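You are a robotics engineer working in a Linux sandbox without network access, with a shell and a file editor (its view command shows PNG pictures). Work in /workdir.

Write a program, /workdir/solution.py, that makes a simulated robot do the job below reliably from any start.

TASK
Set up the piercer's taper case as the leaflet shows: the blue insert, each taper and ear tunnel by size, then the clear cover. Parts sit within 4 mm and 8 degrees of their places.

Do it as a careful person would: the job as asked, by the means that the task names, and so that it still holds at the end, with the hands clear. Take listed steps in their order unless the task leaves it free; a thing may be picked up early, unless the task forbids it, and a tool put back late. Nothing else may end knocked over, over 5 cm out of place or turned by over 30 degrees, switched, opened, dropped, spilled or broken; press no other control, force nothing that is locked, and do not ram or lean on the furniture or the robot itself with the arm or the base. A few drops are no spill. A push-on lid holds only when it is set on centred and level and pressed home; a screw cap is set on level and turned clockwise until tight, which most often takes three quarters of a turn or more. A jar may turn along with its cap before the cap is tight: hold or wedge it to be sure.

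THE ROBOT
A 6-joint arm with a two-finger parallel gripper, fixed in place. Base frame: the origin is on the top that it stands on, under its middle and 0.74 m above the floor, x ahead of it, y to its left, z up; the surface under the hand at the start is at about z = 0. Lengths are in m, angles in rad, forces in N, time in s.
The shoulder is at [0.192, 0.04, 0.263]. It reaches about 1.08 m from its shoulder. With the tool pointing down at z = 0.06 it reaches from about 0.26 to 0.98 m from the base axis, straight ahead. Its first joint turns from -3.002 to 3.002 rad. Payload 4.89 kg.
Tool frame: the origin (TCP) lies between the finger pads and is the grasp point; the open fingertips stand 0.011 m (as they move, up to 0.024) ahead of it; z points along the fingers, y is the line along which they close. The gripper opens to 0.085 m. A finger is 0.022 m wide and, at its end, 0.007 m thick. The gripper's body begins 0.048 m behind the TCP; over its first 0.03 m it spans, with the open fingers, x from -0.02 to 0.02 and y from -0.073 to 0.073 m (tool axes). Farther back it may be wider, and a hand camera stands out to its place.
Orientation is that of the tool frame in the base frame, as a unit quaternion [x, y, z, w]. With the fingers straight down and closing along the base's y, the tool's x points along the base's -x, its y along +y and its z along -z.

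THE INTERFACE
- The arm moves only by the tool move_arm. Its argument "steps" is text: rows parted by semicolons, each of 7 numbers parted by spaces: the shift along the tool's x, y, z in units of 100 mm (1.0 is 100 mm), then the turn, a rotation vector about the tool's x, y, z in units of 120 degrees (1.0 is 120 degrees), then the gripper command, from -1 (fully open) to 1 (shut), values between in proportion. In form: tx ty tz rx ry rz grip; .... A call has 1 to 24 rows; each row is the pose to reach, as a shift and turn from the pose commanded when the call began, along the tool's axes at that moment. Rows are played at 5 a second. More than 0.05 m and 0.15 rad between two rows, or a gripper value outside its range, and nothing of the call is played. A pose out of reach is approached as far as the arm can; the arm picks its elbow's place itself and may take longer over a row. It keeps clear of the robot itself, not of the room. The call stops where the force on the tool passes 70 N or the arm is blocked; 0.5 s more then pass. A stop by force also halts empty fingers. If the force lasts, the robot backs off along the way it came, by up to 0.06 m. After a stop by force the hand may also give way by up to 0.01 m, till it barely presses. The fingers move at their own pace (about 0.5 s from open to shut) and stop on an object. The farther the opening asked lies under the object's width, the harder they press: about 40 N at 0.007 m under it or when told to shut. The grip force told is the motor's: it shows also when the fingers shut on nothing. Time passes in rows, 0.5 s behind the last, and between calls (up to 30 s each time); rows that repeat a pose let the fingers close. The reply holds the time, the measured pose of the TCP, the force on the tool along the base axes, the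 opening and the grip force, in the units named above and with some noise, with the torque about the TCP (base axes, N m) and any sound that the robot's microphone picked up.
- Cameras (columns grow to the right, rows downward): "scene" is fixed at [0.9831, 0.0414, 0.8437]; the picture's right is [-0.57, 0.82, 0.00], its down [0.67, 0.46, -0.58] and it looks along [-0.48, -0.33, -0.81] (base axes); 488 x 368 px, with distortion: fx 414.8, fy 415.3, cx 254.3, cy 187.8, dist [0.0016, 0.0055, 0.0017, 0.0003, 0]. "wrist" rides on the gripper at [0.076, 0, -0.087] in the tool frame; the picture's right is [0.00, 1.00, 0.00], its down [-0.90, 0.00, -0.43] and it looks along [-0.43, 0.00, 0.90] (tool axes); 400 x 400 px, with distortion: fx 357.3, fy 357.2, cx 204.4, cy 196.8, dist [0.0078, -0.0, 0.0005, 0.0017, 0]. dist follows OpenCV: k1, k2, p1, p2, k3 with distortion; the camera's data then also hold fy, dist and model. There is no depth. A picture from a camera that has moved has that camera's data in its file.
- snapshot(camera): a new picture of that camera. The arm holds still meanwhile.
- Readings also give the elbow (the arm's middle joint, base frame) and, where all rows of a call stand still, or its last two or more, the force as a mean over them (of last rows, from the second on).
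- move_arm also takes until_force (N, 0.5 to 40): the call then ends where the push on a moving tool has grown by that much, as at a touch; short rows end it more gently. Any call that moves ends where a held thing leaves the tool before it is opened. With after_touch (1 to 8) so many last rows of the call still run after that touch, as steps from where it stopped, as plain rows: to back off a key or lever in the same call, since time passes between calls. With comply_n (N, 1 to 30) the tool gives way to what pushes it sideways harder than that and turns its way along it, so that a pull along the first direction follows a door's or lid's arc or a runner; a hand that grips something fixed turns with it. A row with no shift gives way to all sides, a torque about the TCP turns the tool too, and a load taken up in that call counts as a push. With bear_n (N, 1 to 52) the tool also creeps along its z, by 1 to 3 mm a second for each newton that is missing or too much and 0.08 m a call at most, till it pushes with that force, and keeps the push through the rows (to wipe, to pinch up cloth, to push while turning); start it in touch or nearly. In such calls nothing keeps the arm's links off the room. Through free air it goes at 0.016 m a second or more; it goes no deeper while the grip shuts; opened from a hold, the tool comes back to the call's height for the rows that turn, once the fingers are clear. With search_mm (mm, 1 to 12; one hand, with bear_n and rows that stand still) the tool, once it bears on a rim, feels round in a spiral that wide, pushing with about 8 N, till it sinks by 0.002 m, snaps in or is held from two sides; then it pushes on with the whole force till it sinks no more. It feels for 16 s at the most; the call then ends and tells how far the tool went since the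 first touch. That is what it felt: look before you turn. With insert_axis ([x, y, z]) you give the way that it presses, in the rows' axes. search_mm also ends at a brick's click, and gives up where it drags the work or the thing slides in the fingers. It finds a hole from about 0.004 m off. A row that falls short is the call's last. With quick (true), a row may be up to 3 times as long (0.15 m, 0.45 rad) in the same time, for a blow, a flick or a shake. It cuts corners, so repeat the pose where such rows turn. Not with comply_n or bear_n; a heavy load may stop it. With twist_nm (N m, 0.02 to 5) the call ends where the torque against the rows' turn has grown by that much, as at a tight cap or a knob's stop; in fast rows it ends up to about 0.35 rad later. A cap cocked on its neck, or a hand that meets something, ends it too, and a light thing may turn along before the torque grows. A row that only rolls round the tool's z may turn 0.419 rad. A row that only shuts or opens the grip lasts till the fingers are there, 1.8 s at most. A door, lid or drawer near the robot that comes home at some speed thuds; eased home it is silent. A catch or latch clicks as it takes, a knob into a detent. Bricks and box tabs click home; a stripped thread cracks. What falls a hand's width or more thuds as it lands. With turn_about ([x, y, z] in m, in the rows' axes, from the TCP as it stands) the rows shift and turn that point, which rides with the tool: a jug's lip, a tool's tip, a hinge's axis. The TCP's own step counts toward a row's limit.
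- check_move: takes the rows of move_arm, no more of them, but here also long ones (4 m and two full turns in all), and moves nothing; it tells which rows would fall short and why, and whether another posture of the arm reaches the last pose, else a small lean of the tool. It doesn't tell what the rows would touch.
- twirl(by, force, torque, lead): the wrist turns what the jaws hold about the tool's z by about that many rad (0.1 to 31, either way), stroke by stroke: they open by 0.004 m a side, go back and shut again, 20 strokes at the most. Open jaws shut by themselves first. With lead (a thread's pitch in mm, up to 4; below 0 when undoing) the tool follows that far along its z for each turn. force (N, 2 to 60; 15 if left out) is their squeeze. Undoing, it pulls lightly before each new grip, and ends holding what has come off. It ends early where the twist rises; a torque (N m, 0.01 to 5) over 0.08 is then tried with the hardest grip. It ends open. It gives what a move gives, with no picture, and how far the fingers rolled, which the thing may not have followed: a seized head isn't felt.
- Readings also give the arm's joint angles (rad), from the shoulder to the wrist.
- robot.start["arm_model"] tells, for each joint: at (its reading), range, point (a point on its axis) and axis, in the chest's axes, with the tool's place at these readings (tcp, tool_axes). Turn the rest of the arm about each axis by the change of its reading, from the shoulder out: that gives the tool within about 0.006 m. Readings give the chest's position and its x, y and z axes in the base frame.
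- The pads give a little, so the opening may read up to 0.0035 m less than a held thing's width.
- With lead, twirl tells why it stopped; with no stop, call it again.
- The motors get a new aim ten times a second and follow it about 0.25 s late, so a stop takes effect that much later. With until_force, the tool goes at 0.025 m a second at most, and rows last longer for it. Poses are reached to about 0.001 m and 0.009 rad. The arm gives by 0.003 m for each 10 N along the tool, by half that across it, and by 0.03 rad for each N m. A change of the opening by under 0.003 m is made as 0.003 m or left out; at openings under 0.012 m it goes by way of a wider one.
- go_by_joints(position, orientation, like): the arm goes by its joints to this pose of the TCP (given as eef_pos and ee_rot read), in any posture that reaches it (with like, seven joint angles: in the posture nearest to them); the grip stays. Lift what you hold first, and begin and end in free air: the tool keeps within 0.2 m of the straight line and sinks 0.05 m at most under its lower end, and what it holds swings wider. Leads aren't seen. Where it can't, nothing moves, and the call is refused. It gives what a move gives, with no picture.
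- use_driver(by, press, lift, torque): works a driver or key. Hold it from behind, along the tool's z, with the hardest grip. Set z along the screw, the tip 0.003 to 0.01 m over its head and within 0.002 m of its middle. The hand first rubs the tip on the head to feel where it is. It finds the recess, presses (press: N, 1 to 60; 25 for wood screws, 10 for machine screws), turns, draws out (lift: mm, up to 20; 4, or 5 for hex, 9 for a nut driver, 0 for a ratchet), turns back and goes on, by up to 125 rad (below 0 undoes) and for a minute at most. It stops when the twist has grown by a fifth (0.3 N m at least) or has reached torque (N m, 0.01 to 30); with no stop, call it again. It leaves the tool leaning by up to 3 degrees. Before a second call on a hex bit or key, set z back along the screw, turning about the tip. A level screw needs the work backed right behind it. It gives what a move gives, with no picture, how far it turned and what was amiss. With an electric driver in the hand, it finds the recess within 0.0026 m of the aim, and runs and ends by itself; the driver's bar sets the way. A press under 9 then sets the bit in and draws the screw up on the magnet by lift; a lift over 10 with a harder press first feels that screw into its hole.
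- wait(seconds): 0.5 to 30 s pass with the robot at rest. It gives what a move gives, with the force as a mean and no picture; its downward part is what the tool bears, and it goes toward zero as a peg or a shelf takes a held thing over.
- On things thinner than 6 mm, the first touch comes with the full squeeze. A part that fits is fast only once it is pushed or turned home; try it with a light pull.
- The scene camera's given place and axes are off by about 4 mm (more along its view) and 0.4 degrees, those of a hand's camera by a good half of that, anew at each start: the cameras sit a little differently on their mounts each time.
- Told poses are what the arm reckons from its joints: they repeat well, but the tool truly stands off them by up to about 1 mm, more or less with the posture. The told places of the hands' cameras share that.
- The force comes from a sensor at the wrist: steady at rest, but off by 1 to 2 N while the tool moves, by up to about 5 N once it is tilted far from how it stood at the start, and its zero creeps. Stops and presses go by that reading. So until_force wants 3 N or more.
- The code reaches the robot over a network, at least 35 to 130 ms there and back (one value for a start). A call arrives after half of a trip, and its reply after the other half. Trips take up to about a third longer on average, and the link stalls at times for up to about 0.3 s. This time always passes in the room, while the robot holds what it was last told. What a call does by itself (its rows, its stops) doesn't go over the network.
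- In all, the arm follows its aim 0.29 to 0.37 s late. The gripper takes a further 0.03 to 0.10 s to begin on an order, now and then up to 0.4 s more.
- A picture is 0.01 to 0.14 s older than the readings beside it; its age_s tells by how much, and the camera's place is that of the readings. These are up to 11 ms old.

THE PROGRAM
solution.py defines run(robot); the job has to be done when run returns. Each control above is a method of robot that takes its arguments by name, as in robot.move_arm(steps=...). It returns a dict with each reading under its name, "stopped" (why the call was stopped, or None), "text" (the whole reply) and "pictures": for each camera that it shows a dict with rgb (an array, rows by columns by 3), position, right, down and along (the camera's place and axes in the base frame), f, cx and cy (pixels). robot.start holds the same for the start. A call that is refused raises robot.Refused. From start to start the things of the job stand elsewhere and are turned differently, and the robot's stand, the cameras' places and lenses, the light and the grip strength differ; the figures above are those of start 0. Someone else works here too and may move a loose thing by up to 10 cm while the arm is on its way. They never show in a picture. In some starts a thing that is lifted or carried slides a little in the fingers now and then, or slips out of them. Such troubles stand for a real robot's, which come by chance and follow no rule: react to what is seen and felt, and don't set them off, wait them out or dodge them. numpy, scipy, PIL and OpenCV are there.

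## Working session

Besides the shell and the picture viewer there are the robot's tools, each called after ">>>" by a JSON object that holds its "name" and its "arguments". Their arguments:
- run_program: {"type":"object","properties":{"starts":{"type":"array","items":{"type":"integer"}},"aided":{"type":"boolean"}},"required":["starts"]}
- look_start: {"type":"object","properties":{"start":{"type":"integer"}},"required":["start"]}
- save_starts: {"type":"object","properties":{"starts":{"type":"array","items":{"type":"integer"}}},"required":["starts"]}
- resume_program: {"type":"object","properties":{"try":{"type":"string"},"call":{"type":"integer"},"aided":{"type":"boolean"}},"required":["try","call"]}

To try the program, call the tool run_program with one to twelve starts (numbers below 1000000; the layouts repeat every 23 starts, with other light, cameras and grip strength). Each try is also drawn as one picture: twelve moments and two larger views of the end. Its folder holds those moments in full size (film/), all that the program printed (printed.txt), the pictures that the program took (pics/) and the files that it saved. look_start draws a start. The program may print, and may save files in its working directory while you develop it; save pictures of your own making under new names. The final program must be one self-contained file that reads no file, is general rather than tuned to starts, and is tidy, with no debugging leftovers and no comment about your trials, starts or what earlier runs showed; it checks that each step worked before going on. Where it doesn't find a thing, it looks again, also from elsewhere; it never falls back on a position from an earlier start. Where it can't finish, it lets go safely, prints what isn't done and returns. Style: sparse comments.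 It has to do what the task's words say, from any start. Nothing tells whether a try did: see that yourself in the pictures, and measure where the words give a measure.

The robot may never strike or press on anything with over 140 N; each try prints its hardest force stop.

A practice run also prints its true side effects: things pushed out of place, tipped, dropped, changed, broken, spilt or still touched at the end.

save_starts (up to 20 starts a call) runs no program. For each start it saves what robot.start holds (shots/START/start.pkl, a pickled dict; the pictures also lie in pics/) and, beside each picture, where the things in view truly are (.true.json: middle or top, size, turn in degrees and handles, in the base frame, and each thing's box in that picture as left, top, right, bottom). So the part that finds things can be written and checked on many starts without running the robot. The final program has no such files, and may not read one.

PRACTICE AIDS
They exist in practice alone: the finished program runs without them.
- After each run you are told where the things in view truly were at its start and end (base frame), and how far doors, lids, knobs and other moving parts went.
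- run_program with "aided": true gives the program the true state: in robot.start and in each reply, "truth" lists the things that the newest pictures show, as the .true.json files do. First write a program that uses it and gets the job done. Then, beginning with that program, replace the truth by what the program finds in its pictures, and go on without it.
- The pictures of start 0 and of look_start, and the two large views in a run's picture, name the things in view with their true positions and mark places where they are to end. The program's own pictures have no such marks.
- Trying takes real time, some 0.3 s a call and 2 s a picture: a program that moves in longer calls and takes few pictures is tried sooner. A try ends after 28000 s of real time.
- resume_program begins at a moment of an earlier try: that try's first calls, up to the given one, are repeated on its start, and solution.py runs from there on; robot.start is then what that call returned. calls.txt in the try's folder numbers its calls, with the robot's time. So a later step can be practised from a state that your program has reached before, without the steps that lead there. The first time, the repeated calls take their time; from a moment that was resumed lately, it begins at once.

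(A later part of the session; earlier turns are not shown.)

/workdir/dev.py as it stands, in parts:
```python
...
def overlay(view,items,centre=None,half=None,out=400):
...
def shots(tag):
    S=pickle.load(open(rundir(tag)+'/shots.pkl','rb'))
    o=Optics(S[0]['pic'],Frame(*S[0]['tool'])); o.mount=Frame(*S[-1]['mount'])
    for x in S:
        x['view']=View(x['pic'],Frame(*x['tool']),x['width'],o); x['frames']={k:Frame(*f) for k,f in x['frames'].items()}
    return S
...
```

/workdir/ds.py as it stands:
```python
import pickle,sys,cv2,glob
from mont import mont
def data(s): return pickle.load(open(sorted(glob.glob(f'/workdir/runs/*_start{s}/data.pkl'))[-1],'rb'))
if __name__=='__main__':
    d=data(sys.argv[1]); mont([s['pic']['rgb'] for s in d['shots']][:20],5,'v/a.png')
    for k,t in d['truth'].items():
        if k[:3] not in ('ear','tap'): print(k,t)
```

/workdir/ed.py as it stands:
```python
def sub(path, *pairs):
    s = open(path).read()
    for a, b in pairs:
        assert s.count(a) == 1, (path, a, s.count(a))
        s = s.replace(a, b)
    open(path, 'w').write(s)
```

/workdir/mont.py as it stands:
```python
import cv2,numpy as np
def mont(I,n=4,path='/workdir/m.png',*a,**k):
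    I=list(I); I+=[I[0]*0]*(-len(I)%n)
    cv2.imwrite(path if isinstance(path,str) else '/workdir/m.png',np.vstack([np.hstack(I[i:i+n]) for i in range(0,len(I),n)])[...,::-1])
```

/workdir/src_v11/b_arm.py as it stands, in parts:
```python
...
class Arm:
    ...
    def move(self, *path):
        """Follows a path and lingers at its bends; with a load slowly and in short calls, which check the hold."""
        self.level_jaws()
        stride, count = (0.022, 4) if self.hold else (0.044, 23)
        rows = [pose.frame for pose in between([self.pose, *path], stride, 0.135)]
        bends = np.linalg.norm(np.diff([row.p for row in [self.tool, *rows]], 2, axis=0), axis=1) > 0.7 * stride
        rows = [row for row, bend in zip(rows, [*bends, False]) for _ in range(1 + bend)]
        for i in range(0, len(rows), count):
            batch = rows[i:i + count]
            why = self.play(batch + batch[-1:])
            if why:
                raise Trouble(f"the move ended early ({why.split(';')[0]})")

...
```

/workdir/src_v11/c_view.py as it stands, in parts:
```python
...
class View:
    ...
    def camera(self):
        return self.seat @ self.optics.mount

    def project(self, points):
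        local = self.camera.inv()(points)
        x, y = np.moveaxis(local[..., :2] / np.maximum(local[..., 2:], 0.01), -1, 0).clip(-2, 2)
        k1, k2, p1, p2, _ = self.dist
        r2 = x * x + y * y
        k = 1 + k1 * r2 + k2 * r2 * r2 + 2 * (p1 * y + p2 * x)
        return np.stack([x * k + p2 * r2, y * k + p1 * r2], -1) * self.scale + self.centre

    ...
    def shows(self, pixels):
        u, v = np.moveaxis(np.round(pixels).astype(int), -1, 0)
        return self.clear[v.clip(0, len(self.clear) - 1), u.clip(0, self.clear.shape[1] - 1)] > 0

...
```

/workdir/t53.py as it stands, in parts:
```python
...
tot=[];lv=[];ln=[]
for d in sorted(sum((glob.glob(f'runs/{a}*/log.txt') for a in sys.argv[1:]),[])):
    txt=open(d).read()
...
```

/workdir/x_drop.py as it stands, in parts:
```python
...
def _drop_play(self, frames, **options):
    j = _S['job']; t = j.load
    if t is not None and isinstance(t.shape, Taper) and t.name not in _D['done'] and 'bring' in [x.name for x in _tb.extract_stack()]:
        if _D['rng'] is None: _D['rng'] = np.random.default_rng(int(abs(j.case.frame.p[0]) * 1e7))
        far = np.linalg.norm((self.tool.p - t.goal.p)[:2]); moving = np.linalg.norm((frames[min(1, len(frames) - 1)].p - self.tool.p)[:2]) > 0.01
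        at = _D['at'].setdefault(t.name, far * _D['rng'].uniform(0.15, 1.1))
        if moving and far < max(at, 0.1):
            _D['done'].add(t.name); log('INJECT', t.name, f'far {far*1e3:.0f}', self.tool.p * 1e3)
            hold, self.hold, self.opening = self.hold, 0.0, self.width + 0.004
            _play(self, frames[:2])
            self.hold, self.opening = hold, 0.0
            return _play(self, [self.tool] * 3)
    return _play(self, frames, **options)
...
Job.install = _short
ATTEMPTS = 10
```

>>> {"name": "run_program", "arguments": {"starts": [207,208,209,210,211,212], "aided": true}}

```text
start 207: the program ran to its end; ended at 1430 s after 717 calls; force stops 0; side effects: none; picture: runs/047_start207/film.png
truly, at the start (base frame, m): taper case middle [0.568, -0.205, 0.007], turned 174.0 degrees; taper insert middle [0.554, -0.331, 0.008], turned 173.0 degrees; taper middle [0.826, -0.278, 0.041], turned 180.0 degrees; ear tunnel middle [0.316, -0.253, 0.014], turned 177.0 degrees; taper middle [0.77, -0.336, 0.042], turned 180.0 degrees; ear tunnel middle [0.391, -0.222, 0.014], turned 112.0 degrees; taper middle [0.882, -0.336, 0.044], turned 180.0 degrees; ear tunnel middle [0.256, -0.073, 0.008], turned -42.0 degrees; taper middle [0.882, -0.278, 0.045], turned 180.0 degrees; ear tunnel middle [0.253, -0.284, 0.011], turned -114.0 degrees; taper middle [0.826, -0.336, 0.047], turned 180.0 degrees; ear tunnel middle [0.398, -0.136, 0.008], turned -43.0 degrees; taper middle [0.607, -0.085, 0.042], turned 74.0 degrees; ear tunnel middle [0.431, -0.056, 0.008], turned -114.0 degrees; case cover middle [0.27, -0.367, 0.058], turned 179.0 degrees; drip board middle [0.317, -0.226, 0.003], turned 177.0 degrees
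truly, at the end (base frame, m): taper case middle [0.565, -0.206, 0.007], turned 174.0 degrees; taper insert middle [0.563, -0.228, 0.012], turned 174.0 degrees; ear tunnel middle [0.256, -0.073, 0.008], turned -42.0 degrees; ear tunnel middle [0.398, -0.136, 0.008], turned -43.0 degrees; taper middle [0.479, -0.232, 0.028], turned -131.0 degrees; ear tunnel middle [0.431, -0.056, 0.008], turned -114.0 degrees; case cover middle [0.27, -0.367, 0.058], turned 179.0 degrees
Trying again, as the load slipped.
Trying again, as the load slipped.
Trying again, as the load slipped.
Trying again, as the load slipped.
Trying again, as the load slipped.
Trying again, as the load slipped.
Trying again, as the 20 mm taper was not found.
Trying again, as the 20 mm taper was not found.
Stopped: the 20 mm taper could not be put in.
Not in place: 20 mm taper, 10 mm ear tunnel, 12 mm ear tunnel, 14 mm ear tunnel, 16 mm ear tunnel, 18 mm ear tunnel, 20 mm ear tunnel, cover

start 208: the program ran to its end; ended at 2345 s after 1261 calls; force stops 0; side effects: none; picture: runs/047_start208/film.png
truly, at the start (base frame, m): taper case middle [0.609, -0.06, 0.007], turned 108.0 degrees; taper insert middle [0.621, -0.286, 0.008], turned -169.0 degrees; taper middle [0.812, -0.14, 0.041], turned -179.0 degrees; ear tunnel middle [0.341, -0.169, 0.014], turned -160.0 degrees; taper middle [0.758, -0.199, 0.042], turned -179.0 degrees; taper middle [0.869, -0.196, 0.044], turned -179.0 degrees; ear tunnel middle [0.282, -0.166, 0.014], turned 156.0 degrees; taper middle [0.868, -0.138, 0.045], turned -179.0 degrees; ear tunnel middle [0.313, -0.227, 0.009], turned -168.0 degrees; taper middle [0.814, -0.198, 0.047], turned -179.0 degrees; ear tunnel middle [0.422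, -0.175, 0.011], turned -67.0 degrees; taper middle [0.742, -0.052, 0.042], turned -178.0 degrees; ear tunnel middle [0.417, 0.065, 0.008], turned 105.0 degrees; case cover middle [0.332, -0.328, 0.058], turned 166.0 degrees; drying rack middle [0.813, -0.169, 0.009], turned -179.0 degrees; drip board middle [0.332, -0.144, 0.003], turned -160.0 degrees
truly, at the end (base frame, m): taper case middle [0.608, -0.059, 0.007], turned 109.0 degrees; taper insert middle [0.588, -0.066, 0.012], turned 109.0 degrees; taper middle [0.616, -0.149, 0.039], turned -60.0 degrees; ear tunnel middle [0.341, -0.169, 0.014], turned -160.0 degrees; taper middle [0.605, -0.119, 0.04], turned -36.0 degrees; ear tunnel middle [0.419, -0.096, 0.007], turned 103.0 degrees; taper middle [0.595, -0.087, 0.042], turned 100.0 degrees; ear tunnel middle [0.282, -0.166, 0.014], turned 156.0 degrees; taper middle [0.583, -0.053, 0.043], turned -15.0 degrees; ear tunnel middle [0.313, -0.227, 0.009], turned -168.0 degrees; taper middle [0.782, -0.17, 0.047], turned -174.0 degrees; ear tunnel middle [0.422, -0.175, 0.011], turned -67.0 degrees; taper middle [0.547, -0.375, 0.038], turned 30.0 degrees; ear tunnel middle [0.417, 0.065, 0.008], turned 105.0 degrees; case cover middle [0.332, -0.328, 0.058], turned 166.0 degrees; twine reel middle [0.24, -0.51, 0.03], turned 130.0 degrees
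Trying again, as the load slipped.
Trying again, as the load slipped.
Trying again, as the load slipped.
Trying again, as the 16 mm taper was not found.
Trying again, as the 18 mm taper was not found.
Trying again, as the load slipped.
Trying again, as the 20 mm taper was not found.
Trying again, as the load slipped.
Trying again, as the 18 mm taper was not found.
Trying again, as the 20 mm taper was not found.
Stopped: the 18 mm taper could not be put in.
Not in place: 18 mm taper, 20 mm taper, 10 mm ear tunnel, 12 mm ear tunnel, 14 mm ear tunnel, 16 mm ear tunnel, 18 mm ear tunnel, 20 mm ear tunnel, cover

start 209: the program ran to its end; ended at 1082 s after 555 calls; force stops 0; side effects: none; picture: runs/047_start209/film.png
truly, at the start (base frame, m): taper case middle [0.692, -0.198, 0.007], turned -180.0 degrees; taper insert middle [0.721, -0.336, 0.008], turned 177.0 degrees; taper middle [0.935, -0.232, 0.041], turned -144.0 degrees; ear tunnel middle [0.439, -0.244, 0.014], turned 179.0 degrees; taper middle [0.925, -0.312, 0.042], turned -144.0 degrees; ear tunnel middle [0.494, -0.191, 0.014], turned 179.0 degrees; taper middle [1.015, -0.245, 0.044], turned -144.0 degrees; ear tunnel middle [0.435, -0.035, 0.008], turned 42.0 degrees; taper middle [0.98, -0.199, 0.045], turned -144.0 degrees; ear tunnel middle [0.378, -0.216, 0.014], turned -53.0 degrees; taper middle [0.97, -0.279, 0.047], turned -144.0 degrees; ear tunnel middle [0.493, -0.245, 0.014], turned 179.0 degrees; taper middle [0.896, -0.02, 0.042], turned -28.0 degrees; ear tunnel middle [0.575, -0.016, 0.008], turned 169.0 degrees; case cover middle [0.383, -0.376, 0.058], turned 160.0 degrees; drip board middle [0.439, -0.217, 0.003], turned 179.0 degrees
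truly, at the end (base frame, m): taper case middle [0.692, -0.209, 0.007], turned -176.0 degrees; taper insert middle [0.694, -0.231, 0.012], turned -176.0 degrees; taper middle [0.781, -0.224, 0.039], turned 31.0 degrees; ear tunnel middle [0.439, -0.244, 0.014], turned 179.0 degrees; taper middle [0.75, -0.226, 0.04], turned 103.0 degrees; ear tunnel middle [0.494, -0.191, 0.014], turned 179.0 degrees; taper middle [0.716, -0.229, 0.042], turned 52.0 degrees; ear tunnel middle [0.435, -0.035, 0.008], turned 42.0 degrees; taper middle [0.682, -0.231, 0.043], turned -52.0 degrees; ear tunnel middle [0.378, -0.216, 0.014], turned -53.0 degrees; taper middle [0.646, -0.234, 0.045], turned -75.0 degrees; ear tunnel middle [0.493, -0.245, 0.014], turned 179.0 degrees; taper middle [0.608, -0.236, 0.046], turned -149.0 degrees; ear tunnel middle [0.575, -0.016, 0.008], turned 169.0 degrees; case cover middle [0.383, -0.376, 0.058], turned 160.0 degrees; drip board middle [0.439, -0.217, 0.003], turned 179.0 degrees
Trying again, as the load slipped.
Trying again, as the load slipped.
Trying again, as the load slipped.
Trying again, as the load slipped.
Trying again, as the load slipped.
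Trying again, as the load slipped.
Stopped: 'tapers done'.
Not in place: 10 mm ear tunnel, 12 mm ear tunnel, 14 mm ear tunnel, 16 mm ear tunnel, 18 mm ear tunnel, 20 mm ear tunnel, cover

start 210: the program ran to its end; ended at 1554 s after 758 calls; force stops 0; side effects: none; picture: runs/047_start210/film.png
truly, at the start (base frame, m): taper case middle [0.705, -0.111, 0.007], turned 43.0 degrees; taper insert middle [0.723, -0.286, 0.008], turned -4.0 degrees; taper middle [0.959, -0.188, 0.041], turned 165.0 degrees; ear tunnel middle [0.409, -0.245, 0.014], turned 101.0 degrees; taper middle [0.891, -0.23, 0.042], turned 165.0 degrees; ear tunnel middle [0.529, -0.124, 0.008], turned 74.0 degrees; taper middle [0.999, -0.258, 0.044], turned 165.0 degrees; ear tunnel middle [0.463, 0.027, 0.008], turned -24.0 degrees; taper middle [1.014, -0.202, 0.045], turned 165.0 degrees; ear tunnel middle [0.322, -0.226, 0.008], turned -177.0 degrees; taper middle [0.945, -0.244, 0.047], turned 165.0 degrees; ear tunnel middle [0.498, -0.231, 0.014], turned -83.0 degrees; taper middle [0.896, -0.096, 0.042], turned -83.0 degrees; ear tunnel middle [0.419, -0.177, 0.014], turned 136.0 degrees; case cover middle [0.425, -0.39, 0.058], turned 162.0 degrees; drip board middle [0.428, -0.218, 0.003], turned -177.0 degrees
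truly, at the end (base frame, m): taper case middle [0.703, -0.108, 0.007], turned 40.0 degrees; taper insert middle [0.69, -0.092, 0.012], turned 40.0 degrees; taper middle [0.623, -0.149, 0.039], turned -151.0 degrees; ear tunnel middle [0.409, -0.245, 0.014], turned 101.0 degrees; taper middle [0.647, -0.127, 0.04], turned -16.0 degrees; ear tunnel middle [0.529, -0.124, 0.008], turned 74.0 degrees; taper middle [0.673, -0.105, 0.042], turned 178.0 degrees; ear tunnel middle [0.463, 0.027, 0.008], turned -24.0 degrees; taper middle [0.7, -0.083, 0.043], turned 54.0 degrees; ear tunnel middle [0.322, -0.226, 0.008], turned -177.0 degrees; taper middle [0.727, -0.059, 0.045], turned -140.0 degrees; ear tunnel middle [0.498, -0.231, 0.014], turned -83.0 degrees; taper middle [0.756, -0.036, 0.046], turned 129.0 degrees; ear tunnel middle [0.419, -0.177, 0.014], turned 136.0 degrees; case cover middle [0.425, -0.39, 0.058], turned 162.0 degrees; drying rack middle [0.953, -0.216, 0.009], turned 165.0 degrees
Trying again, as the load slipped.
Trying again, as the load slipped.
Trying again, as the load slipped.
Trying again, as the load slipped.
Trying again, as the load slipped.
Trying again, as the load slipped.
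Trying again, as the load slipped.
Stopped: 'tapers done'.
Not in place: 10 mm ear tunnel, 12 mm ear tunnel, 14 mm ear tunnel, 16 mm ear tunnel, 18 mm ear tunnel, 20 mm ear tunnel, cover

start 211: the program ran to its end; ended at 1833 s after 922 calls; force stops 0; side effects: wj taper silver on the floor; picture: runs/047_start211/film.png
truly, at the start (base frame, m): taper case middle [0.695, -0.147, 0.007], turned 91.0 degrees; taper insert middle [0.717, -0.351, 0.008], turned -24.0 degrees; taper middle [0.936, -0.112, 0.041], turned -156.0 degrees; ear tunnel middle [0.446, -0.303, 0.008], turned -1.0 degrees; taper middle [0.908, -0.188, 0.042], turned -156.0 degrees; ear tunnel middle [0.517, -0.188, 0.014], turned 80.0 degrees; taper middle [1.011, -0.142, 0.044], turned -156.0 degrees; ear tunnel middle [0.416, -0.096, 0.014], turned 112.0 degrees; taper middle [0.987, -0.089, 0.045], turned -156.0 degrees; ear tunnel middle [0.351, -0.292, 0.008], turned 68.0 degrees; taper middle [0.959, -0.165, 0.047], turned -156.0 degrees; ear tunnel middle [0.517, -0.312, 0.008], turned -42.0 degrees; taper middle [0.885, -0.135, 0.048], turned -156.0 degrees; ear tunnel middle [0.467, -0.128, 0.014], turned -19.0 degrees; case cover middle [0.425, -0.406, 0.058], turned 0.0 degrees; drip board middle [0.443, -0.159, 0.003], turned 152.0 degrees
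truly, at the end (base frame, m): taper case middle [0.694, -0.147, 0.007], turned 91.0 degrees; taper insert middle [0.673, -0.148, 0.012], turned 91.0 degrees; taper middle [0.675, -0.236, 0.039], turned -23.0 degrees; ear tunnel middle [0.446, -0.303, 0.008], turned -1.0 degrees; taper middle [0.674, -0.204, 0.04], turned -100.0 degrees; ear tunnel middle [0.517, -0.188, 0.014], turned 80.0 degrees; taper middle [0.673, -0.17, 0.042], turned -79.0 degrees; ear tunnel middle [0.416, -0.096, 0.014], turned 112.0 degrees; taper middle [0.673, -0.135, 0.043], turned -32.0 degrees; ear tunnel middle [0.351, -0.292, 0.008], turned 68.0 degrees; taper middle [0.672, -0.098, 0.045], turned 20.0 degrees; ear tunnel middle [0.517, -0.312, 0.008], turned -42.0 degrees; taper middle [1.133, 0.545, -0.729], turned -61.0 degrees; ear tunnel middle [0.467, -0.128, 0.014], turned -19.0 degrees; case cover middle [0.425, -0.406, 0.058], turned 0.0 degrees; drying rack middle [0.947, -0.139, 0.009], turned -156.0 degrees
Trying again, as the load slipped.
Trying again, as the load slipped.
Trying again, as the load slipped.
Trying again, as the 14 mm taper was not found.
Trying again, as the load slipped.
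Trying again, as the load slipped.
Trying again, as the load slipped.
Trying again, as the load slipped.
Trying again, as the 20 mm taper was not found.
Trying again, as the load slipped.
Trying again, as the 20 mm taper was not found.
Stopped: the 20 mm taper could not be put in.
Not in place: 20 mm taper, 10 mm ear tunnel, 12 mm ear tunnel, 14 mm ear tunnel, 16 mm ear tunnel, 18 mm ear tunnel, 20 mm ear tunnel, cover

start 212: the program ran to its end; ended at 1330 s after 683 calls; force stops 0; side effects: none; picture: runs/047_start212/film.png
truly, at the start (base frame, m): taper case middle [0.604, -0.132, 0.007], turned 139.0 degrees; taper insert middle [0.603, -0.327, 0.008], turned 178.0 degrees; taper middle [0.851, -0.229, 0.041], turned -172.0 degrees; ear tunnel middle [0.311, -0.252, 0.014], turned 28.0 degrees; taper middle [0.803, -0.294, 0.042], turned -172.0 degrees; ear tunnel middle [0.441, -0.134, 0.008], turned 66.0 degrees; taper middle [0.914, -0.279, 0.044], turned -172.0 degrees; ear tunnel middle [0.309, -0.049, 0.008], turned -150.0 degrees; taper middle [0.906, -0.222, 0.045], turned -172.0 degrees; ear tunnel middle [0.235, -0.254, 0.009], turned -97.0 degrees; taper middle [0.858, -0.287, 0.047], turned -172.0 degrees; ear tunnel middle [0.422, -0.248, 0.011], turned -98.0 degrees; taper middle [0.824, -0.084, 0.042], turned 50.0 degrees; ear tunnel middle [0.365, -0.135, 0.008], turned 180.0 degrees; case cover middle [0.326, -0.379, 0.058], turned 11.0 degrees; drip board middle [0.334, -0.224, 0.003], turned 179.0 degrees
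truly, at the end (base frame, m): taper case middle [0.602, -0.131, 0.007], turned 139.0 degrees; taper insert middle [0.588, -0.148, 0.012], turned 139.0 degrees; taper middle [0.655, -0.206, 0.039], turned -32.0 degrees; ear tunnel middle [0.311, -0.252, 0.014], turned 28.0 degrees; taper middle [0.63, -0.184, 0.04], turned 88.0 degrees; ear tunnel middle [0.441, -0.134, 0.008], turned 66.0 degrees; taper middle [0.604, -0.162, 0.042], turned 175.0 degrees; ear tunnel middle [0.309, -0.049, 0.008], turned -150.0 degrees; taper middle [0.579, -0.139, 0.043], turned 134.0 degrees; ear tunnel middle [0.235, -0.254, 0.009], turned -97.0 degrees; taper middle [0.551, -0.115, 0.045], turned 40.0 degrees; ear tunnel middle [0.422, -0.248, 0.011], turned -98.0 degrees; taper middle [0.522, -0.092, 0.046], turned -60.0 degrees; ear tunnel middle [0.365, -0.135, 0.008], turned 180.0 degrees; case cover middle [0.24, -0.384, 0.058], turned 12.0 degrees; drip board middle [0.334, -0.224, 0.003], turned 179.0 degrees
Trying again, as the load slipped.
Trying again, as the load slipped.
Trying again, as the load slipped.
Trying again, as the load slipped.
Trying again, as the load slipped.
Trying again, as the load slipped.
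Stopped: 'tapers done'.
Not in place: 10 mm ear tunnel, 12 mm ear tunnel, 14 mm ear tunnel, 16 mm ear tunnel, 18 mm ear tunnel, 20 mm ear tunnel, cover
```

```bash
cd /workdir; grep -E "INJECT|TROUBLE|TRUTH .*taper|located .*taper" runs/047_start20[78]/log.txt runs/047_start211/log.txt | grep -vE "load slipped" | sed 's#runs/047_start##; s#/log.txt##' | awk '!/located/ || /true tilt [1-9][0-9]/' | cut -c1-150 | head -90; cat src/f_find.py
```

```text
207:[120]   INJECT 10 mm taper far 96 [ 743.9 -259.6   75.7]
207:[128] TRUTH 10 mm taper moved [0.504, -0.346, 0.035] -> [0.505, -0.35, 0.035] tilt 0
207:[181]   INJECT 12 mm taper far 182 [ 769.9 -335.3   76.1]
207:[296]  located 12 mm taper (763.5,-335.6,43.0) tilt 10 err [-0.5 -0.6  0. ] true tilt 12
207:[346]   INJECT 14 mm taper far 138 [ 706.5 -294.5   76.3]
207:[413]   INJECT 16 mm taper far 123 [ 666.3 -185.5   75.8]
207:[478]   INJECT 18 mm taper far 332 [ 826.1 -336.    76.7]
207:[545]   INJECT 20 mm taper far 43 [ 489.5 -179.1   86.1]
207:[636]  TROUBLE in locate : the 20 mm taper was not found w 84.8 at [ 325.8 -284.2  140.8]
207:[716]  TROUBLE in locate : the 20 mm taper was not found w 84.8 at [751.   66.7 322.9]
208:[112]   INJECT 10 mm taper far 100 [ 714.9 -144.1   75.7]
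208:[182]  located 10 mm taper (674.2,-140.4,7.8) tilt 103 err [-4.8 -1.4 -7.2] true tilt 104
208:[247]   INJECT 12 mm taper far 146 [ 751.6 -113.4   76.9]
208:[269]  located 12 mm taper (700.7,-69.9,11.1) tilt 81 err [-0.3  0.1  0.1] true tilt 82
208:[336]   INJECT 14 mm taper far 295 [ 869.  -196.4   76.7]
208:[337]   TRUTH 16 mm taper moved [0.868, -0.138, 0.045] -> [0.854, -0.126, 0.045] tilt 0
208:[337]   TRUTH 18 mm taper moved [0.814, -0.198, 0.047] -> [0.801, -0.186, 0.047] tilt 0
208:[338]   TRUTH 16 mm taper moved [0.854, -0.126, 0.045] -> [0.835, -0.108, 0.046] tilt 15
208:[338]   TRUTH 18 mm taper moved [0.801, -0.186, 0.047] -> [0.783, -0.17, 0.047] tilt 16
208:[509]  TROUBLE in locate : the 16 mm taper was not found w 85.2 at [ 921.4 -107.6  146.1]
208:[630]  TROUBLE in locate : the 18 mm taper was not found w 85.2 at [ 765.2 -186.2  148.1]
208:[646]   INJECT 20 mm taper far 134 [685.6 -31.9  76.9]
208:[669]  located 20 mm taper (759.2,0.0,13.6) tilt 83 err [  5.2 -33.    4.6] true tilt 99
208:[689]  TRUTH 20 mm taper moved [0.54, -0.262, 0.042] -> [0.545, -0.344, 0.043] tilt 1
208:[690]  TRUTH 20 mm taper moved [0.545, -0.344, 0.043] -> [0.547, -0.375, 0.038] tilt 39
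208:[804]  TROUBLE in locate : the 20 mm taper was not found w 85.2 at [ 795.5 -150.   180.7]
208:[932]  located 16 mm taper (836.3,-109.5,39.1) tilt 10 err [ 2.3 -1.5 -6.9] true tilt 15
208:[942]   INJECT 16 mm taper far 209 [792.8 -56.1  77.6]
208:[965]  located 16 mm taper (757.4,-9.7,9.0) tilt 90 err [-0.6  0.3  0. ] true tilt 90
208:[1132]  TROUBLE in locate : the 18 mm taper was not found w 85.2 at [ 878.  -174.4  160.1]
208:[1260]  TROUBLE in locate : the 20 mm taper was not found w 85.2 at [ 427.7 -370.6  156.9]
211:[113]   INJECT 10 mm taper far 233 [844.2 -75.2  76.1]
211:[173]   INJECT 12 mm taper far 156 [ 830.3 -192.4   76.4]
211:[202]  located 12 mm taper (793.7,-194.5,6.9) tilt 89 err [ 0.7  0.5 -0.1] true tilt 90
211:[217]  TRUTH 12 mm taper moved [0.561, -0.083, 0.037] -> [0.562, -0.13, 0.007] tilt 90
211:[236]  located 12 mm taper (562.9,-129.7,6.8) tilt 92 err [ 0.9  0.3 -0.2] true tilt 90
211:[306]   INJECT 14 mm taper far 98 [ 771.4 -184.    78.5]
211:[444]  TROUBLE in locate : the 14 mm taper was not found w 85.3 at [ 700.8 -197.5  170.4]
211:[462]   INJECT 16 mm taper far 136 [799.5 -83.   77.9]
211:[519]   INJECT 18 mm taper far 245 [ 896.5 -199.3   86.4]
211:[541]  located 18 mm taper (815.2,-226.7,10.4) tilt 90 err [0.2 0.3 0.4] true tilt 90
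211:[606]   INJECT 20 mm taper far 223 [ 883.6 -134.5   76.4]
211:[609] TRUTH 20 mm taper moved [0.938, 0.16, -0.008] -> [1.152, 0.51, -0.73] tilt 93
211:[610] TRUTH 20 mm taper moved [1.152, 0.51, -0.73] -> [1.133, 0.545, -0.729] tilt 90
211:[708]  TROUBLE in locate : the 20 mm taper was not found w 85.3 at [749.3  79.5 323. ]
211:[727]  located 14 mm taper (734.4,-209.2,14.7) tilt 104 err [ 0.4  0.8 -0.3] true tilt 105
211:[757]  located 14 mm taper (726.1,-212.5,10.7) tilt 97 err [ 1.1  0.5 -0.3] true tilt 98
211:[863]  TROUBLE in locate : the 20 mm taper was not found w 84.8 at [749.3  80.5 323.4]
211:[869]  located 14 mm taper (549.7,-72.1,7.8) tilt 92 err [ 0.7  0.9 -0.2] true tilt 90
# ---------------------------------------------------------------- finding things

LEVEL = np.array([1, 1, 0, 0, 0, 1])
FREE = np.array([3, 3, 2, 8, 8, 8])


def standing(place, z, yaw=0.0):
    return Frame(np.r_[place[:2], z], spin(yaw))


def tilt(frame):
    return np.arccos(np.clip(frame.R[2, 2], -1, 1))


def block_seeds(shape, views, count):
    """Where the shape's pattern matches the chart best."""
    image = shape.chart(views)
    half = int((np.hypot(*shape.high[:2]) + 0.02) / CELL)
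    steps = np.arange(-half, half + 1) * CELL
    wanted, unwanted = shape.pattern(np.dstack(np.meshgrid(steps, steps)))
    pattern = blur((wanted / wanted.sum() - unwanted / unwanted.sum()).astype(np.float32), 0.8)
    best, yaws = np.full_like(image, -9), np.zeros_like(image)
    for yaw in shape.turns:
        turned = cv2.warpAffine(pattern, cv2.getRotationMatrix2D((half, half), -np.degrees(yaw), 1), pattern.shape)
        score = cv2.filter2D(image, -1, turned, borderType=cv2.BORDER_CONSTANT)
        yaws[score > best] = yaw
        best = np.maximum(best, score)
    return [standing(CHART_PLACES[cell], 0, yaws[cell]) for cell in peaks(best, count, 0.03)]


def settle_block(shape, seed, views, reach, turns=(0,)):
    views = facing(views, shape, seed)
    rough = best_of(slide(shape, seed.moved(0, np.radians(turn) * UP), views, reach) for turn in turns)
    return refine(shape, rough.frame, views, 3 * LEVEL)


def displaced(shape, frame, views):
    """A block that was moved along its length still fits in part where it was, but better elsewhere."""
    if shape.round:
        return False
    same, *others = (slide(shape, frame.moved(x * MM * frame.R[:, 0]), views) for x in np.r_[0, -110:-8:2, 10:111:2])
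    return best_of(others).quality > same.quality + 0.05


def rough_fits(shape, views):
    """Fits for a camera whose seat is not yet known, so that each view has to be taken by itself."""
    for seed in block_seeds(shape, views, 5):
        fullest = sorted(views, key=lambda view: -view.shows(view.project(seed(shape.skin))).mean())[:3]
        for flip in (0, np.pi):
            fits = [settle_block(shape, seed.moved(0, flip * UP), [view], 13 * MM, (-1.5, 0, 1.5)) for view in fullest]
            yield Fit(best_of(fits).frame, np.mean([fit.quality for fit in fits]))


def round_seeds(shape, views, lying, area):
    """Spots of the shape's colour; for steel, dark spots or a standing taper's dark rings."""
    height = shape.width / 2 if lying else shape.middle + 3 * MM
    radius, ringed = shape.width / 2 / CELL, isinstance(shape, Taper)
    if shape.steel:
        image = chart(views, lambda view: view.darkness(7 if ringed else 21).clip(0, 0.6), [height])
    else:
        image = chart(views, lambda view: view.layer(shape.tint)[..., 0].clip(0, 1), [height])
    if shape.steel and ringed and not lying:
        r = np.hypot(*np.mgrid[-15:16, -15:16])
        ring, beyond = np.exp(-(r - radius) ** 2), (r > 1.5 * radius) & (r < 15)
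        score = cv2.filter2D(image, -1, ring / ring.sum() - beyond / beyond.sum())
    else:
        score = blur(image, 0.7 * radius) - (1 + shape.steel) * blur(image, 2 * radius)
    return [CHART_PLACES[cell] for cell in peaks(score * area, 8, 0.02) if score[cell] > 0.005]


def resting(shape, place, floor, lean=0.0, yaw=0.0):
    """The shape with its middle over a place, leaning that much toward yaw, and touching the floor."""
    R = spin(yaw) @ rot([0, lean, 0])
    return Frame(np.r_[place[:2] - shape.middle * R[:2, 2], floor - (shape.hull @ R[2]).min()], R)


def clutter(shape, frame, views):
    """Steel has no colour to tell it by, so a fit counts less where the shape would fit beside it too."""
    def beside(distance):
        return [slide(shape, frame.moved(distance * aside), views).quality for aside in spokes(16)]

    return np.mean(beside(4 * MM)) if isinstance(shape, Taper) else max(0, max(beside(8 * MM)) - 0.25)


def settle_round(shape, place, views, floors, reach, lying):
    if isinstance(shape, Taper):
        leans = [(np.pi / 2, yaw) for yaw in np.arange(32) * np.pi / 16] if lying else [(0, 0)]
    elif lying:
        leans = [(np.pi / 2, yaw) for yaw in np.arange(8) * np.pi / 8]
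    else:
        leans = [(0, 0)] + [(0.4, yaw) for yaw in np.arange(6) * np.pi / 3]
    seeds = [resting(shape, place, floor, *lean) for floor in floors for lean in leans]
    views = facing(views, shape, seeds[0])
    rough = sorted((slide(shape, seed, views, reach, max(1.5 * MM, reach / 9)) for seed in seeds),
                   key=lambda fit: -fit.quality)
    fit = best_of(refine(shape, fit.frame, views, FREE, reaches=(3, 2, 2, 1.5, 1.5))
                  for fit in rough[:3] if fit.quality > 0.1)
    if fit.frame is None:
        return fit
    if tilt(fit.frame) < 0.6:
        floor = min(floors, key=lambda z: abs(z - fit.frame.p[2]))
        plumb = refine(shape, standing(fit.frame(shape.middle * UP), floor), views, 2 * LEVEL)
        propped = len(floors) > 1 and tilt(fit.frame) > 0.14
        fit = plumb if plumb.quality > fit.quality - (0.03 if propped else 0.12) else fit
    return Fit(fit.frame, fit.quality - clutter(shape, fit.frame, views)) if shape.steel else fit
```

```bash
cd /workdir; awk -F'[][]' '$2>=660 && $2<=700' runs/047_start208/log.txt | cut -c1-170; echo; awk -F'[][]' '$2>=200 && $2<=222' runs/047_start211/log.txt | cut -c1-170; for b in 030 038 041 042 044 045 046; do echo -n "$b: "; for d in runs/${b}_*; do echo -n "$(grep -c 'load slipped' $d/printed.txt)/$(grep -c 'slid in' $d/printed.txt) "; done; echo; done
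```

```text
[663]  search 20 mm taper q 0.63 (754.0,33.2,8.3) tilt 99 err [ 0.   0.2 -0.7] true tilt 99 cpu=109
[669]   settle 20 mm taper q 0.58 (759.2,0.0,13.6) tilt 83 err [  5.2 -33.    4.6] true tilt 99
[669]  located 20 mm taper (759.2,0.0,13.6) tilt 83 err [  5.2 -33.    4.6] true tilt 99
[671]  track cover True q 0.62 (331.9,-328.3,58.0) yaw 166.1 tilt 0.0 err [-0.1 -0.3  0. ] true yaw 166.0 tilt 0
[671]  pick 20 mm taper t=1240.1 cpu=110
[671]   chose (757.3,12.0,26.6) yaw 99 lean 25 gap 14.1
[675]   track 20 mm taper True q 0.42 (759.1,0.6,13.6) tilt 83 err [  5.1 -32.4   4.6] true tilt 99
[678]   opening 0.0 -> 21.6 41.4
[678]  chose (554.5,-260.0,30.8) yaw 0 lean -58 gap 18.8
[678]  way (23, 'level 35')
[687]  feel 4 off [ 0.1 -0.  36. ] mrad [ 2.7  1.5 -0.8] F [2.6, -1.1, -2.0] T [0.04, 0.63, -0.08]
[688]  opening 27.2 -> 27.2 0.1
[689]  TRUTH 20 mm taper moved [0.54, -0.262, 0.042] -> [0.545, -0.344, 0.043] tilt 1
[689]  released
[689] install 20 mm taper t=1277.0 cpu=113
[690]  TRUTH 20 mm taper moved [0.545, -0.344, 0.043] -> [0.547, -0.375, 0.038] tilt 39
[695]   settle 20 mm taper q -1.00 None

[202]   settle 12 mm taper q 0.73 (793.7,-194.5,6.9) tilt 89 err [ 0.7  0.5 -0.1] true tilt 90
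[202]  located 12 mm taper (793.7,-194.5,6.9) tilt 89 err [ 0.7  0.5 -0.1] true tilt 90
[204]  track cover True q 0.62 (426.2,-405.3,58.0) yaw -0.4 tilt 0.0 err [1.2 0.7 0. ] true yaw 0.0 tilt 0
[204]  pick 12 mm taper t=414.8 cpu=40
[204]   chose (802.3,-193.5,28.1) yaw 6 lean 15 gap 8.2
[207]   track 12 mm taper True q 0.54 (793.8,-194.7,6.9) tilt 89 err [ 0.8  0.3 -0.1] true tilt 90
[210]   opening 0.0 -> 13.5 35.9
[210]  chose (560.0,-59.5,30.0) yaw 90 lean -67 gap 18.4
[210]  way (17, 'level 35')
[216]  feel 4 off [ 0.8 -0.   2.2] mrad [-0.  -2.7  0. ] F [2.4, 1.0, 2.3] T [0.08, 0.1, -0.38]
[217]  TRUTH 12 mm taper moved [0.561, -0.083, 0.037] -> [0.562, -0.13, 0.007] tilt 90
[217]  opening 19.5 -> 19.2 0.2
[218]  released
[218] install 12 mm taper t=446.9 cpu=41
030: 1/0 0/0 0/0 1/0 2/0 0/0 1/0 0/0 0/0 0/0 0/0 0/0 
038: 0/0 0/0 1/0 0/0 0/0 0/0 2/0 0/0 0/0 0/0 1/0 0/1 
041: 1/0 1/0 0/0 3/0 1/0 2/0 0/0 0/0 0/0 0/0 1/0 0/0 
042: 0/0 1/0 1/0 0/0 2/0 0/0 0/0 0/0 0/0 3/0 2/0 2/0 
044: 1/0 2/0 0/0 0/0 1/0 0/0 
045: 0/1 1/0 1/0 1/0 3/0 0/0 0/0 0/0 2/0 0/0 0/0 0/0 
046: 0/0 0/0 0/0 1/0 1/0 0/0 0/0 0/0 0/0 2/0 0/0 0/0 
```

```bash
cd /workdir; cat > t55.py <<'E'
from dev import *
ims=[]
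for tag,name,lo,hi in (('047_start207','20 mm taper',546,636),('047_start208','18 mm taper',510,630),('047_start208','20 mm taper',690,804),('047_start211','14 mm taper',307,444)):
    S=[x for x in shots(tag) if lo<=x['call']<=hi and name in x['truth']]
    c=np.array(S[-1]['truth'][name]['centre']); print(tag,name,S[-1]['truth'][name])
    good=[x for x in S if x['view'].shows(x['view'].project(c[None]))[0]]
    good.sort(key=lambda x:np.linalg.norm(x['view'].camera.p-c))
    ims.append(np.hstack([overlay(x['view'],[],c,100,300) for x in (good[0],good[1],good[2],good[len(good)//2])]))
cv2.imwrite('m.png',cv2.cvtColor(np.vstack(ims),cv2.COLOR_RGB2BGR))
E
python3 t55.py; awk -F'[][]' '$2>=545 && $2<=640' runs/047_start207/log.txt | cut -c1-140
```

```text
047_start207 20 mm taper {'name': 'taper', 'centre': [0.479, -0.232, 0.028], 'size': [0.022, 0.022, 0.084], 'yaw': -131.0, 'tilt': 92, 'foot_top_z': [0.015, 0.041]}
047_start208 18 mm taper {'name': 'taper', 'centre': [0.782, -0.17, 0.047], 'size': [0.02, 0.02, 0.081], 'yaw': -175.0, 'tilt': 16, 'foot_top_z': [0.004, 0.09]}
047_start208 20 mm taper {'name': 'taper', 'centre': [0.547, -0.375, 0.038], 'size': [0.022, 0.022, 0.084], 'yaw': 30.0, 'tilt': 39, 'foot_top_z': [-0.004, 0.08]}
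047_start211 14 mm taper {'name': 'taper', 'centre': [0.734, -0.21, 0.015], 'size': [0.016, 0.016, 0.076], 'yaw': 115.0, 'tilt': 105, 'foot_top_z': [-0.002, 0.033]}
[545]   INJECT 20 mm taper far 43 [ 489.5 -179.1   86.1]
[547]   TROUBLE in place : the load slipped w 0.0 at [ 480.7 -206.    86.7]
[548] opening 14.0 -> 14.1 0.0
[549] released
[549] install 20 mm taper t=1070.0 cpu=67
[555]   settle 20 mm taper q 0.05 (468.4,-204.5,45.7) tilt 0 err [-10.6  27.5  17.7] true tilt 92
[561]  survey t=1095.1 cpu=74
[592]  search 20 mm taper q 0.31 (201.4,233.8,9.6) tilt 89 err [-277.6  465.8  -18.4] true tilt 92 cpu=89
[598]   settle 20 mm taper q -1.00 None
[598]  survey t=1177.7 cpu=89
[630]  search 20 mm taper q 0.19 (266.8,-284.4,8.6) tilt 94 err [-212.2  -52.4  -19.4] true tilt 92 cpu=100
[636]   settle 20 mm taper q 0.22 (268.0,-284.3,8.4) tilt 91 err [-211.   -52.3  -19.6] true tilt 92
[636]  TROUBLE in locate : the 20 mm taper was not found w 84.8 at [ 325.8 -284.2  140.8]
[636] install 20 mm taper t=1252.5 cpu=101
```

View /workdir/m.png

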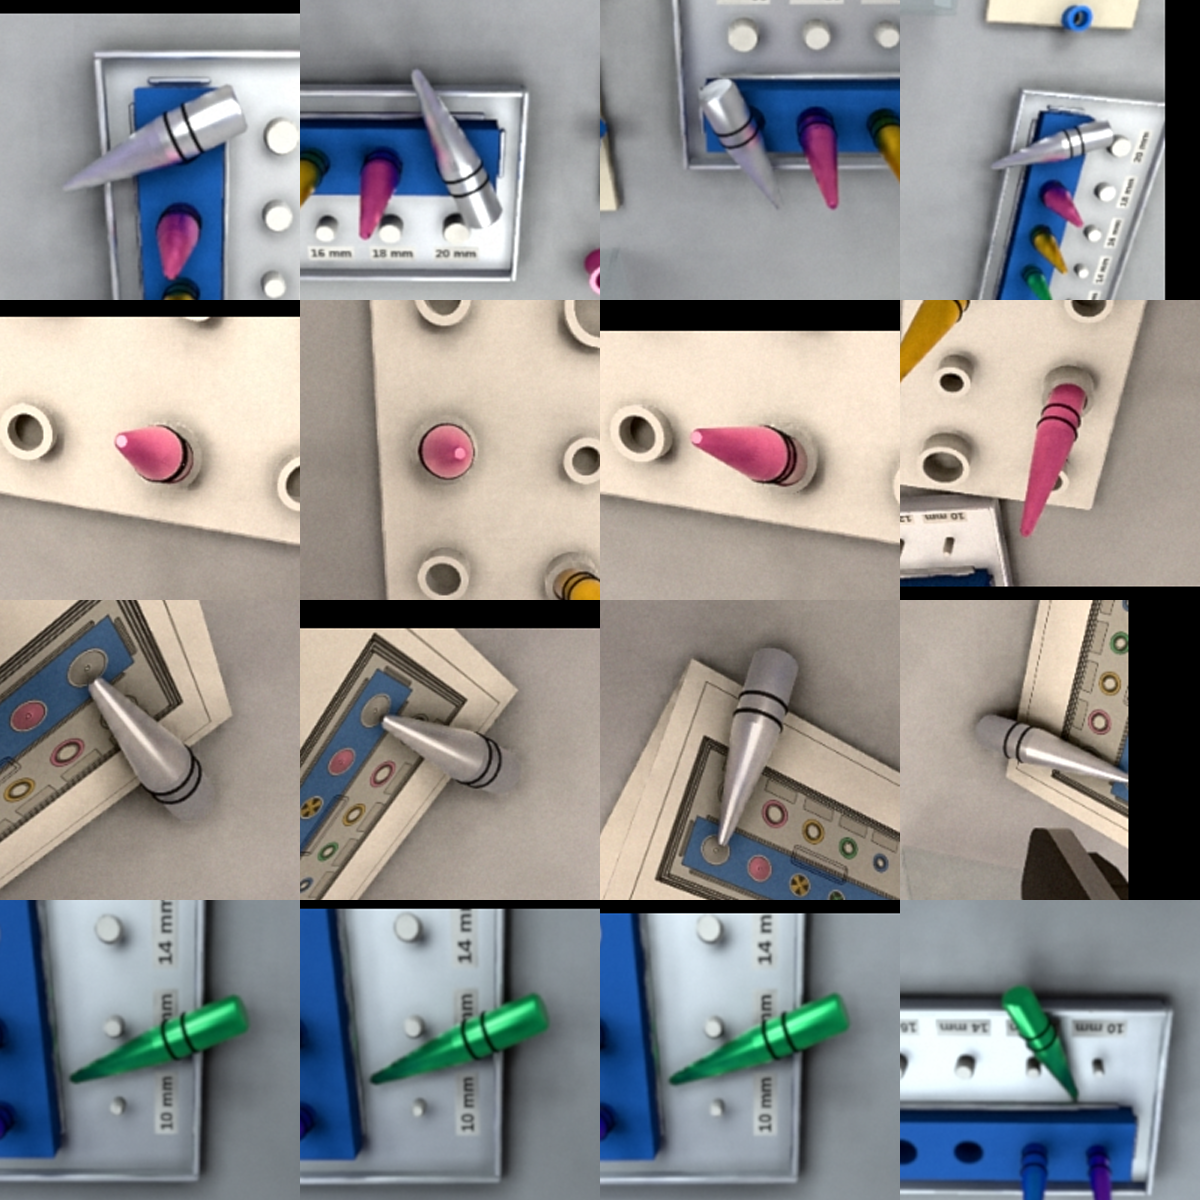

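```bash
cd /workdir; python3 - <<'E'
from ed import sub
sub('src/b_arm.py',("(0.022, 4) if self.hold","(0.008, 4) if self.hold"))
sub('x_drop.py',("frames[:2])\n","frames[:3])\n"),("[:2]) > 0.01","[:2]) > 0.005"),("ATTEMPTS = 10","ATTEMPTS = 8"))
E
./build.sh; cat x_drop.py >> solution.py; cat src/c_view.py
```

```text
1741 solution.py
# ---------------------------------------------------------------- pictures

Tint = namedtuple("Tint", "hue strength pure")
CELL = 0.002
CHART_CORNER, CHART_SIZE = np.array([-0.1, -0.7]), (650, 520)
CHART_PLACES = CHART_CORNER + CELL * np.dstack(np.meshgrid(*map(np.arange, CHART_SIZE)))


def blur(image, sigma):
    return cv2.GaussianBlur(image, (0, 0), sigma)


def corners(low, high):
    return grid(*zip(low, high))


class Optics:
    """The hand camera's true seat and its colour cast."""

    def __init__(self, picture, tool):
        self.mount = Frame(camera_axes(picture).T @ (picture["position"] - tool.p), np.eye(3))
        self.casts = []

    @property
    def cast(self):
        return np.median(self.casts[:12], 0)


def camera_axes(picture):
    return Rotation.from_matrix(np.stack([picture[k] for k in ("right", "down", "along")], 1)).as_matrix()


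class View:
    def __init__(self, picture, tool, width, optics):
        self.rgb, self.tool, self.optics = picture["rgb"], tool, optics
        self.seat = Frame(tool.p, camera_axes(picture))
        self.f = picture["f"]
        self.scale = np.array([self.f, picture.get("fy", self.f)])
        self.centre = np.array([picture["cx"], picture["cy"]])
        self.dist = picture.get("dist", np.zeros(5))
        self.clear = np.pad(np.ones(np.subtract(self.rgb.shape[:2], 6), np.uint8), 3)
        self.hide([tool(corners(*box)) for box in hand_boxes(width)[:-2]], 22 if width > 0.08 else 1)
        colours = self.rgb[self.clear > 0][::7] + np.float32(1)
        self.level = np.median(colours)
        optics.casts.append(np.median(colours / colours.mean(1, keepdims=True), 0))
        self.layers = {}

    @property
    def camera(self):
        return self.seat @ self.optics.mount

    def project(self, points):
        local = self.camera.inv()(points)
        x, y = np.moveaxis(local[..., :2] / np.maximum(local[..., 2:], 0.01), -1, 0).clip(-2, 2)
        k1, k2, p1, p2, _ = self.dist
        r2 = x * x + y * y
        k = 1 + k1 * r2 + k2 * r2 * r2 + 2 * (p1 * y + p2 * x)
        return np.stack([x * k + p2 * r2, y * k + p1 * r2], -1) * self.scale + self.centre

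    def hide(self, hulls, margin):
        for hull in hulls:
            outline = cv2.convexHull(np.round(self.project(hull)).astype(np.int32))
            cv2.fillConvexPoly(self.clear, outline, 0)
            cv2.polylines(self.clear, [outline], True, 0, 2 * margin)

    def without(self, hulls):
        view = copy.copy(self)
        view.clear = self.clear.copy()
        view.hide(hulls, 3)
        return view

    def shows(self, pixels):
        u, v = np.moveaxis(np.round(pixels).astype(int), -1, 0)
        return self.clear[v.clip(0, len(self.clear) - 1), u.clip(0, self.clear.shape[1] - 1)] > 0

    def layer(self, tint):
        """Per pixel: how much of the tint it has, then the logarithms of red, green and blue."""
        if tint not in self.layers:
            image = blur(self.rgb / (self.optics.cast * self.level).astype(np.float32), 0.6)
            r, g, b = cv2.split(image)
            chroma = (r - (g + b) / 2 + 0.866j * (g - b)) * np.exp(-1j * np.radians(tint.hue))
            if tint.pure:
                amount = np.maximum(chroma.real - 1.5 * np.abs(chroma.imag), 0)
            else:
                amount = blur(chroma.real * g / (g * g + 0.2), 0.7)
            self.layers = {tint: np.dstack([amount / tint.strength, np.log(image + 0.08)]).astype(np.float32)}
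        return self.layers[tint]

    def darkness(self, size):
        """How much darker each pixel is than the ground round it."""
        brightness = self.layer(WARM)[..., 1:].max(2)
        return cv2.morphologyEx(brightness, cv2.MORPH_BLACKHAT, np.ones((size, size), np.uint8))


def chart(views, paint, heights):
    """Lays paint(view) on level planes; gives the mean over the views, at the height where it is least."""
    images = [np.dstack([paint(view) * view.clear, view.clear]).astype(np.float32) for view in views]
    means = []
    for z in heights:
        total = 0
        for view, image in zip(views, images):
            world = view.camera.inv()
            lens = np.r_[np.c_[np.diag(view.scale), view.centre], [[0, 0, 1]]]
            plane = np.c_[world.R[:, :2] * CELL, world(np.r_[CHART_CORNER, z])]
            total = total + cv2.warpPerspective(image, lens @ plane, CHART_SIZE,
                                                flags=cv2.INTER_LINEAR | cv2.WARP_INVERSE_MAP)
        means.append(total[..., 0] / (total[..., 1] + 0.05))
    return np.min(means, 0)


def peaks(score, count, apart):
    """The best cells of a chart."""
    score = score.copy()
    for _ in range(count):
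        cell = cv2.minMaxLoc(score)[3]
        yield cell[::-1]
        cv2.circle(score, cell, int(apart / CELL), -1e3, -1)


WARM = Tint(45, 0.05, False)
TEAL = Tint(165, 0.03, False)
COLOURS = [Tint(hue, 0.4, True) for hue in (274, 213, 144, 43, 337)] + [WARM]
```

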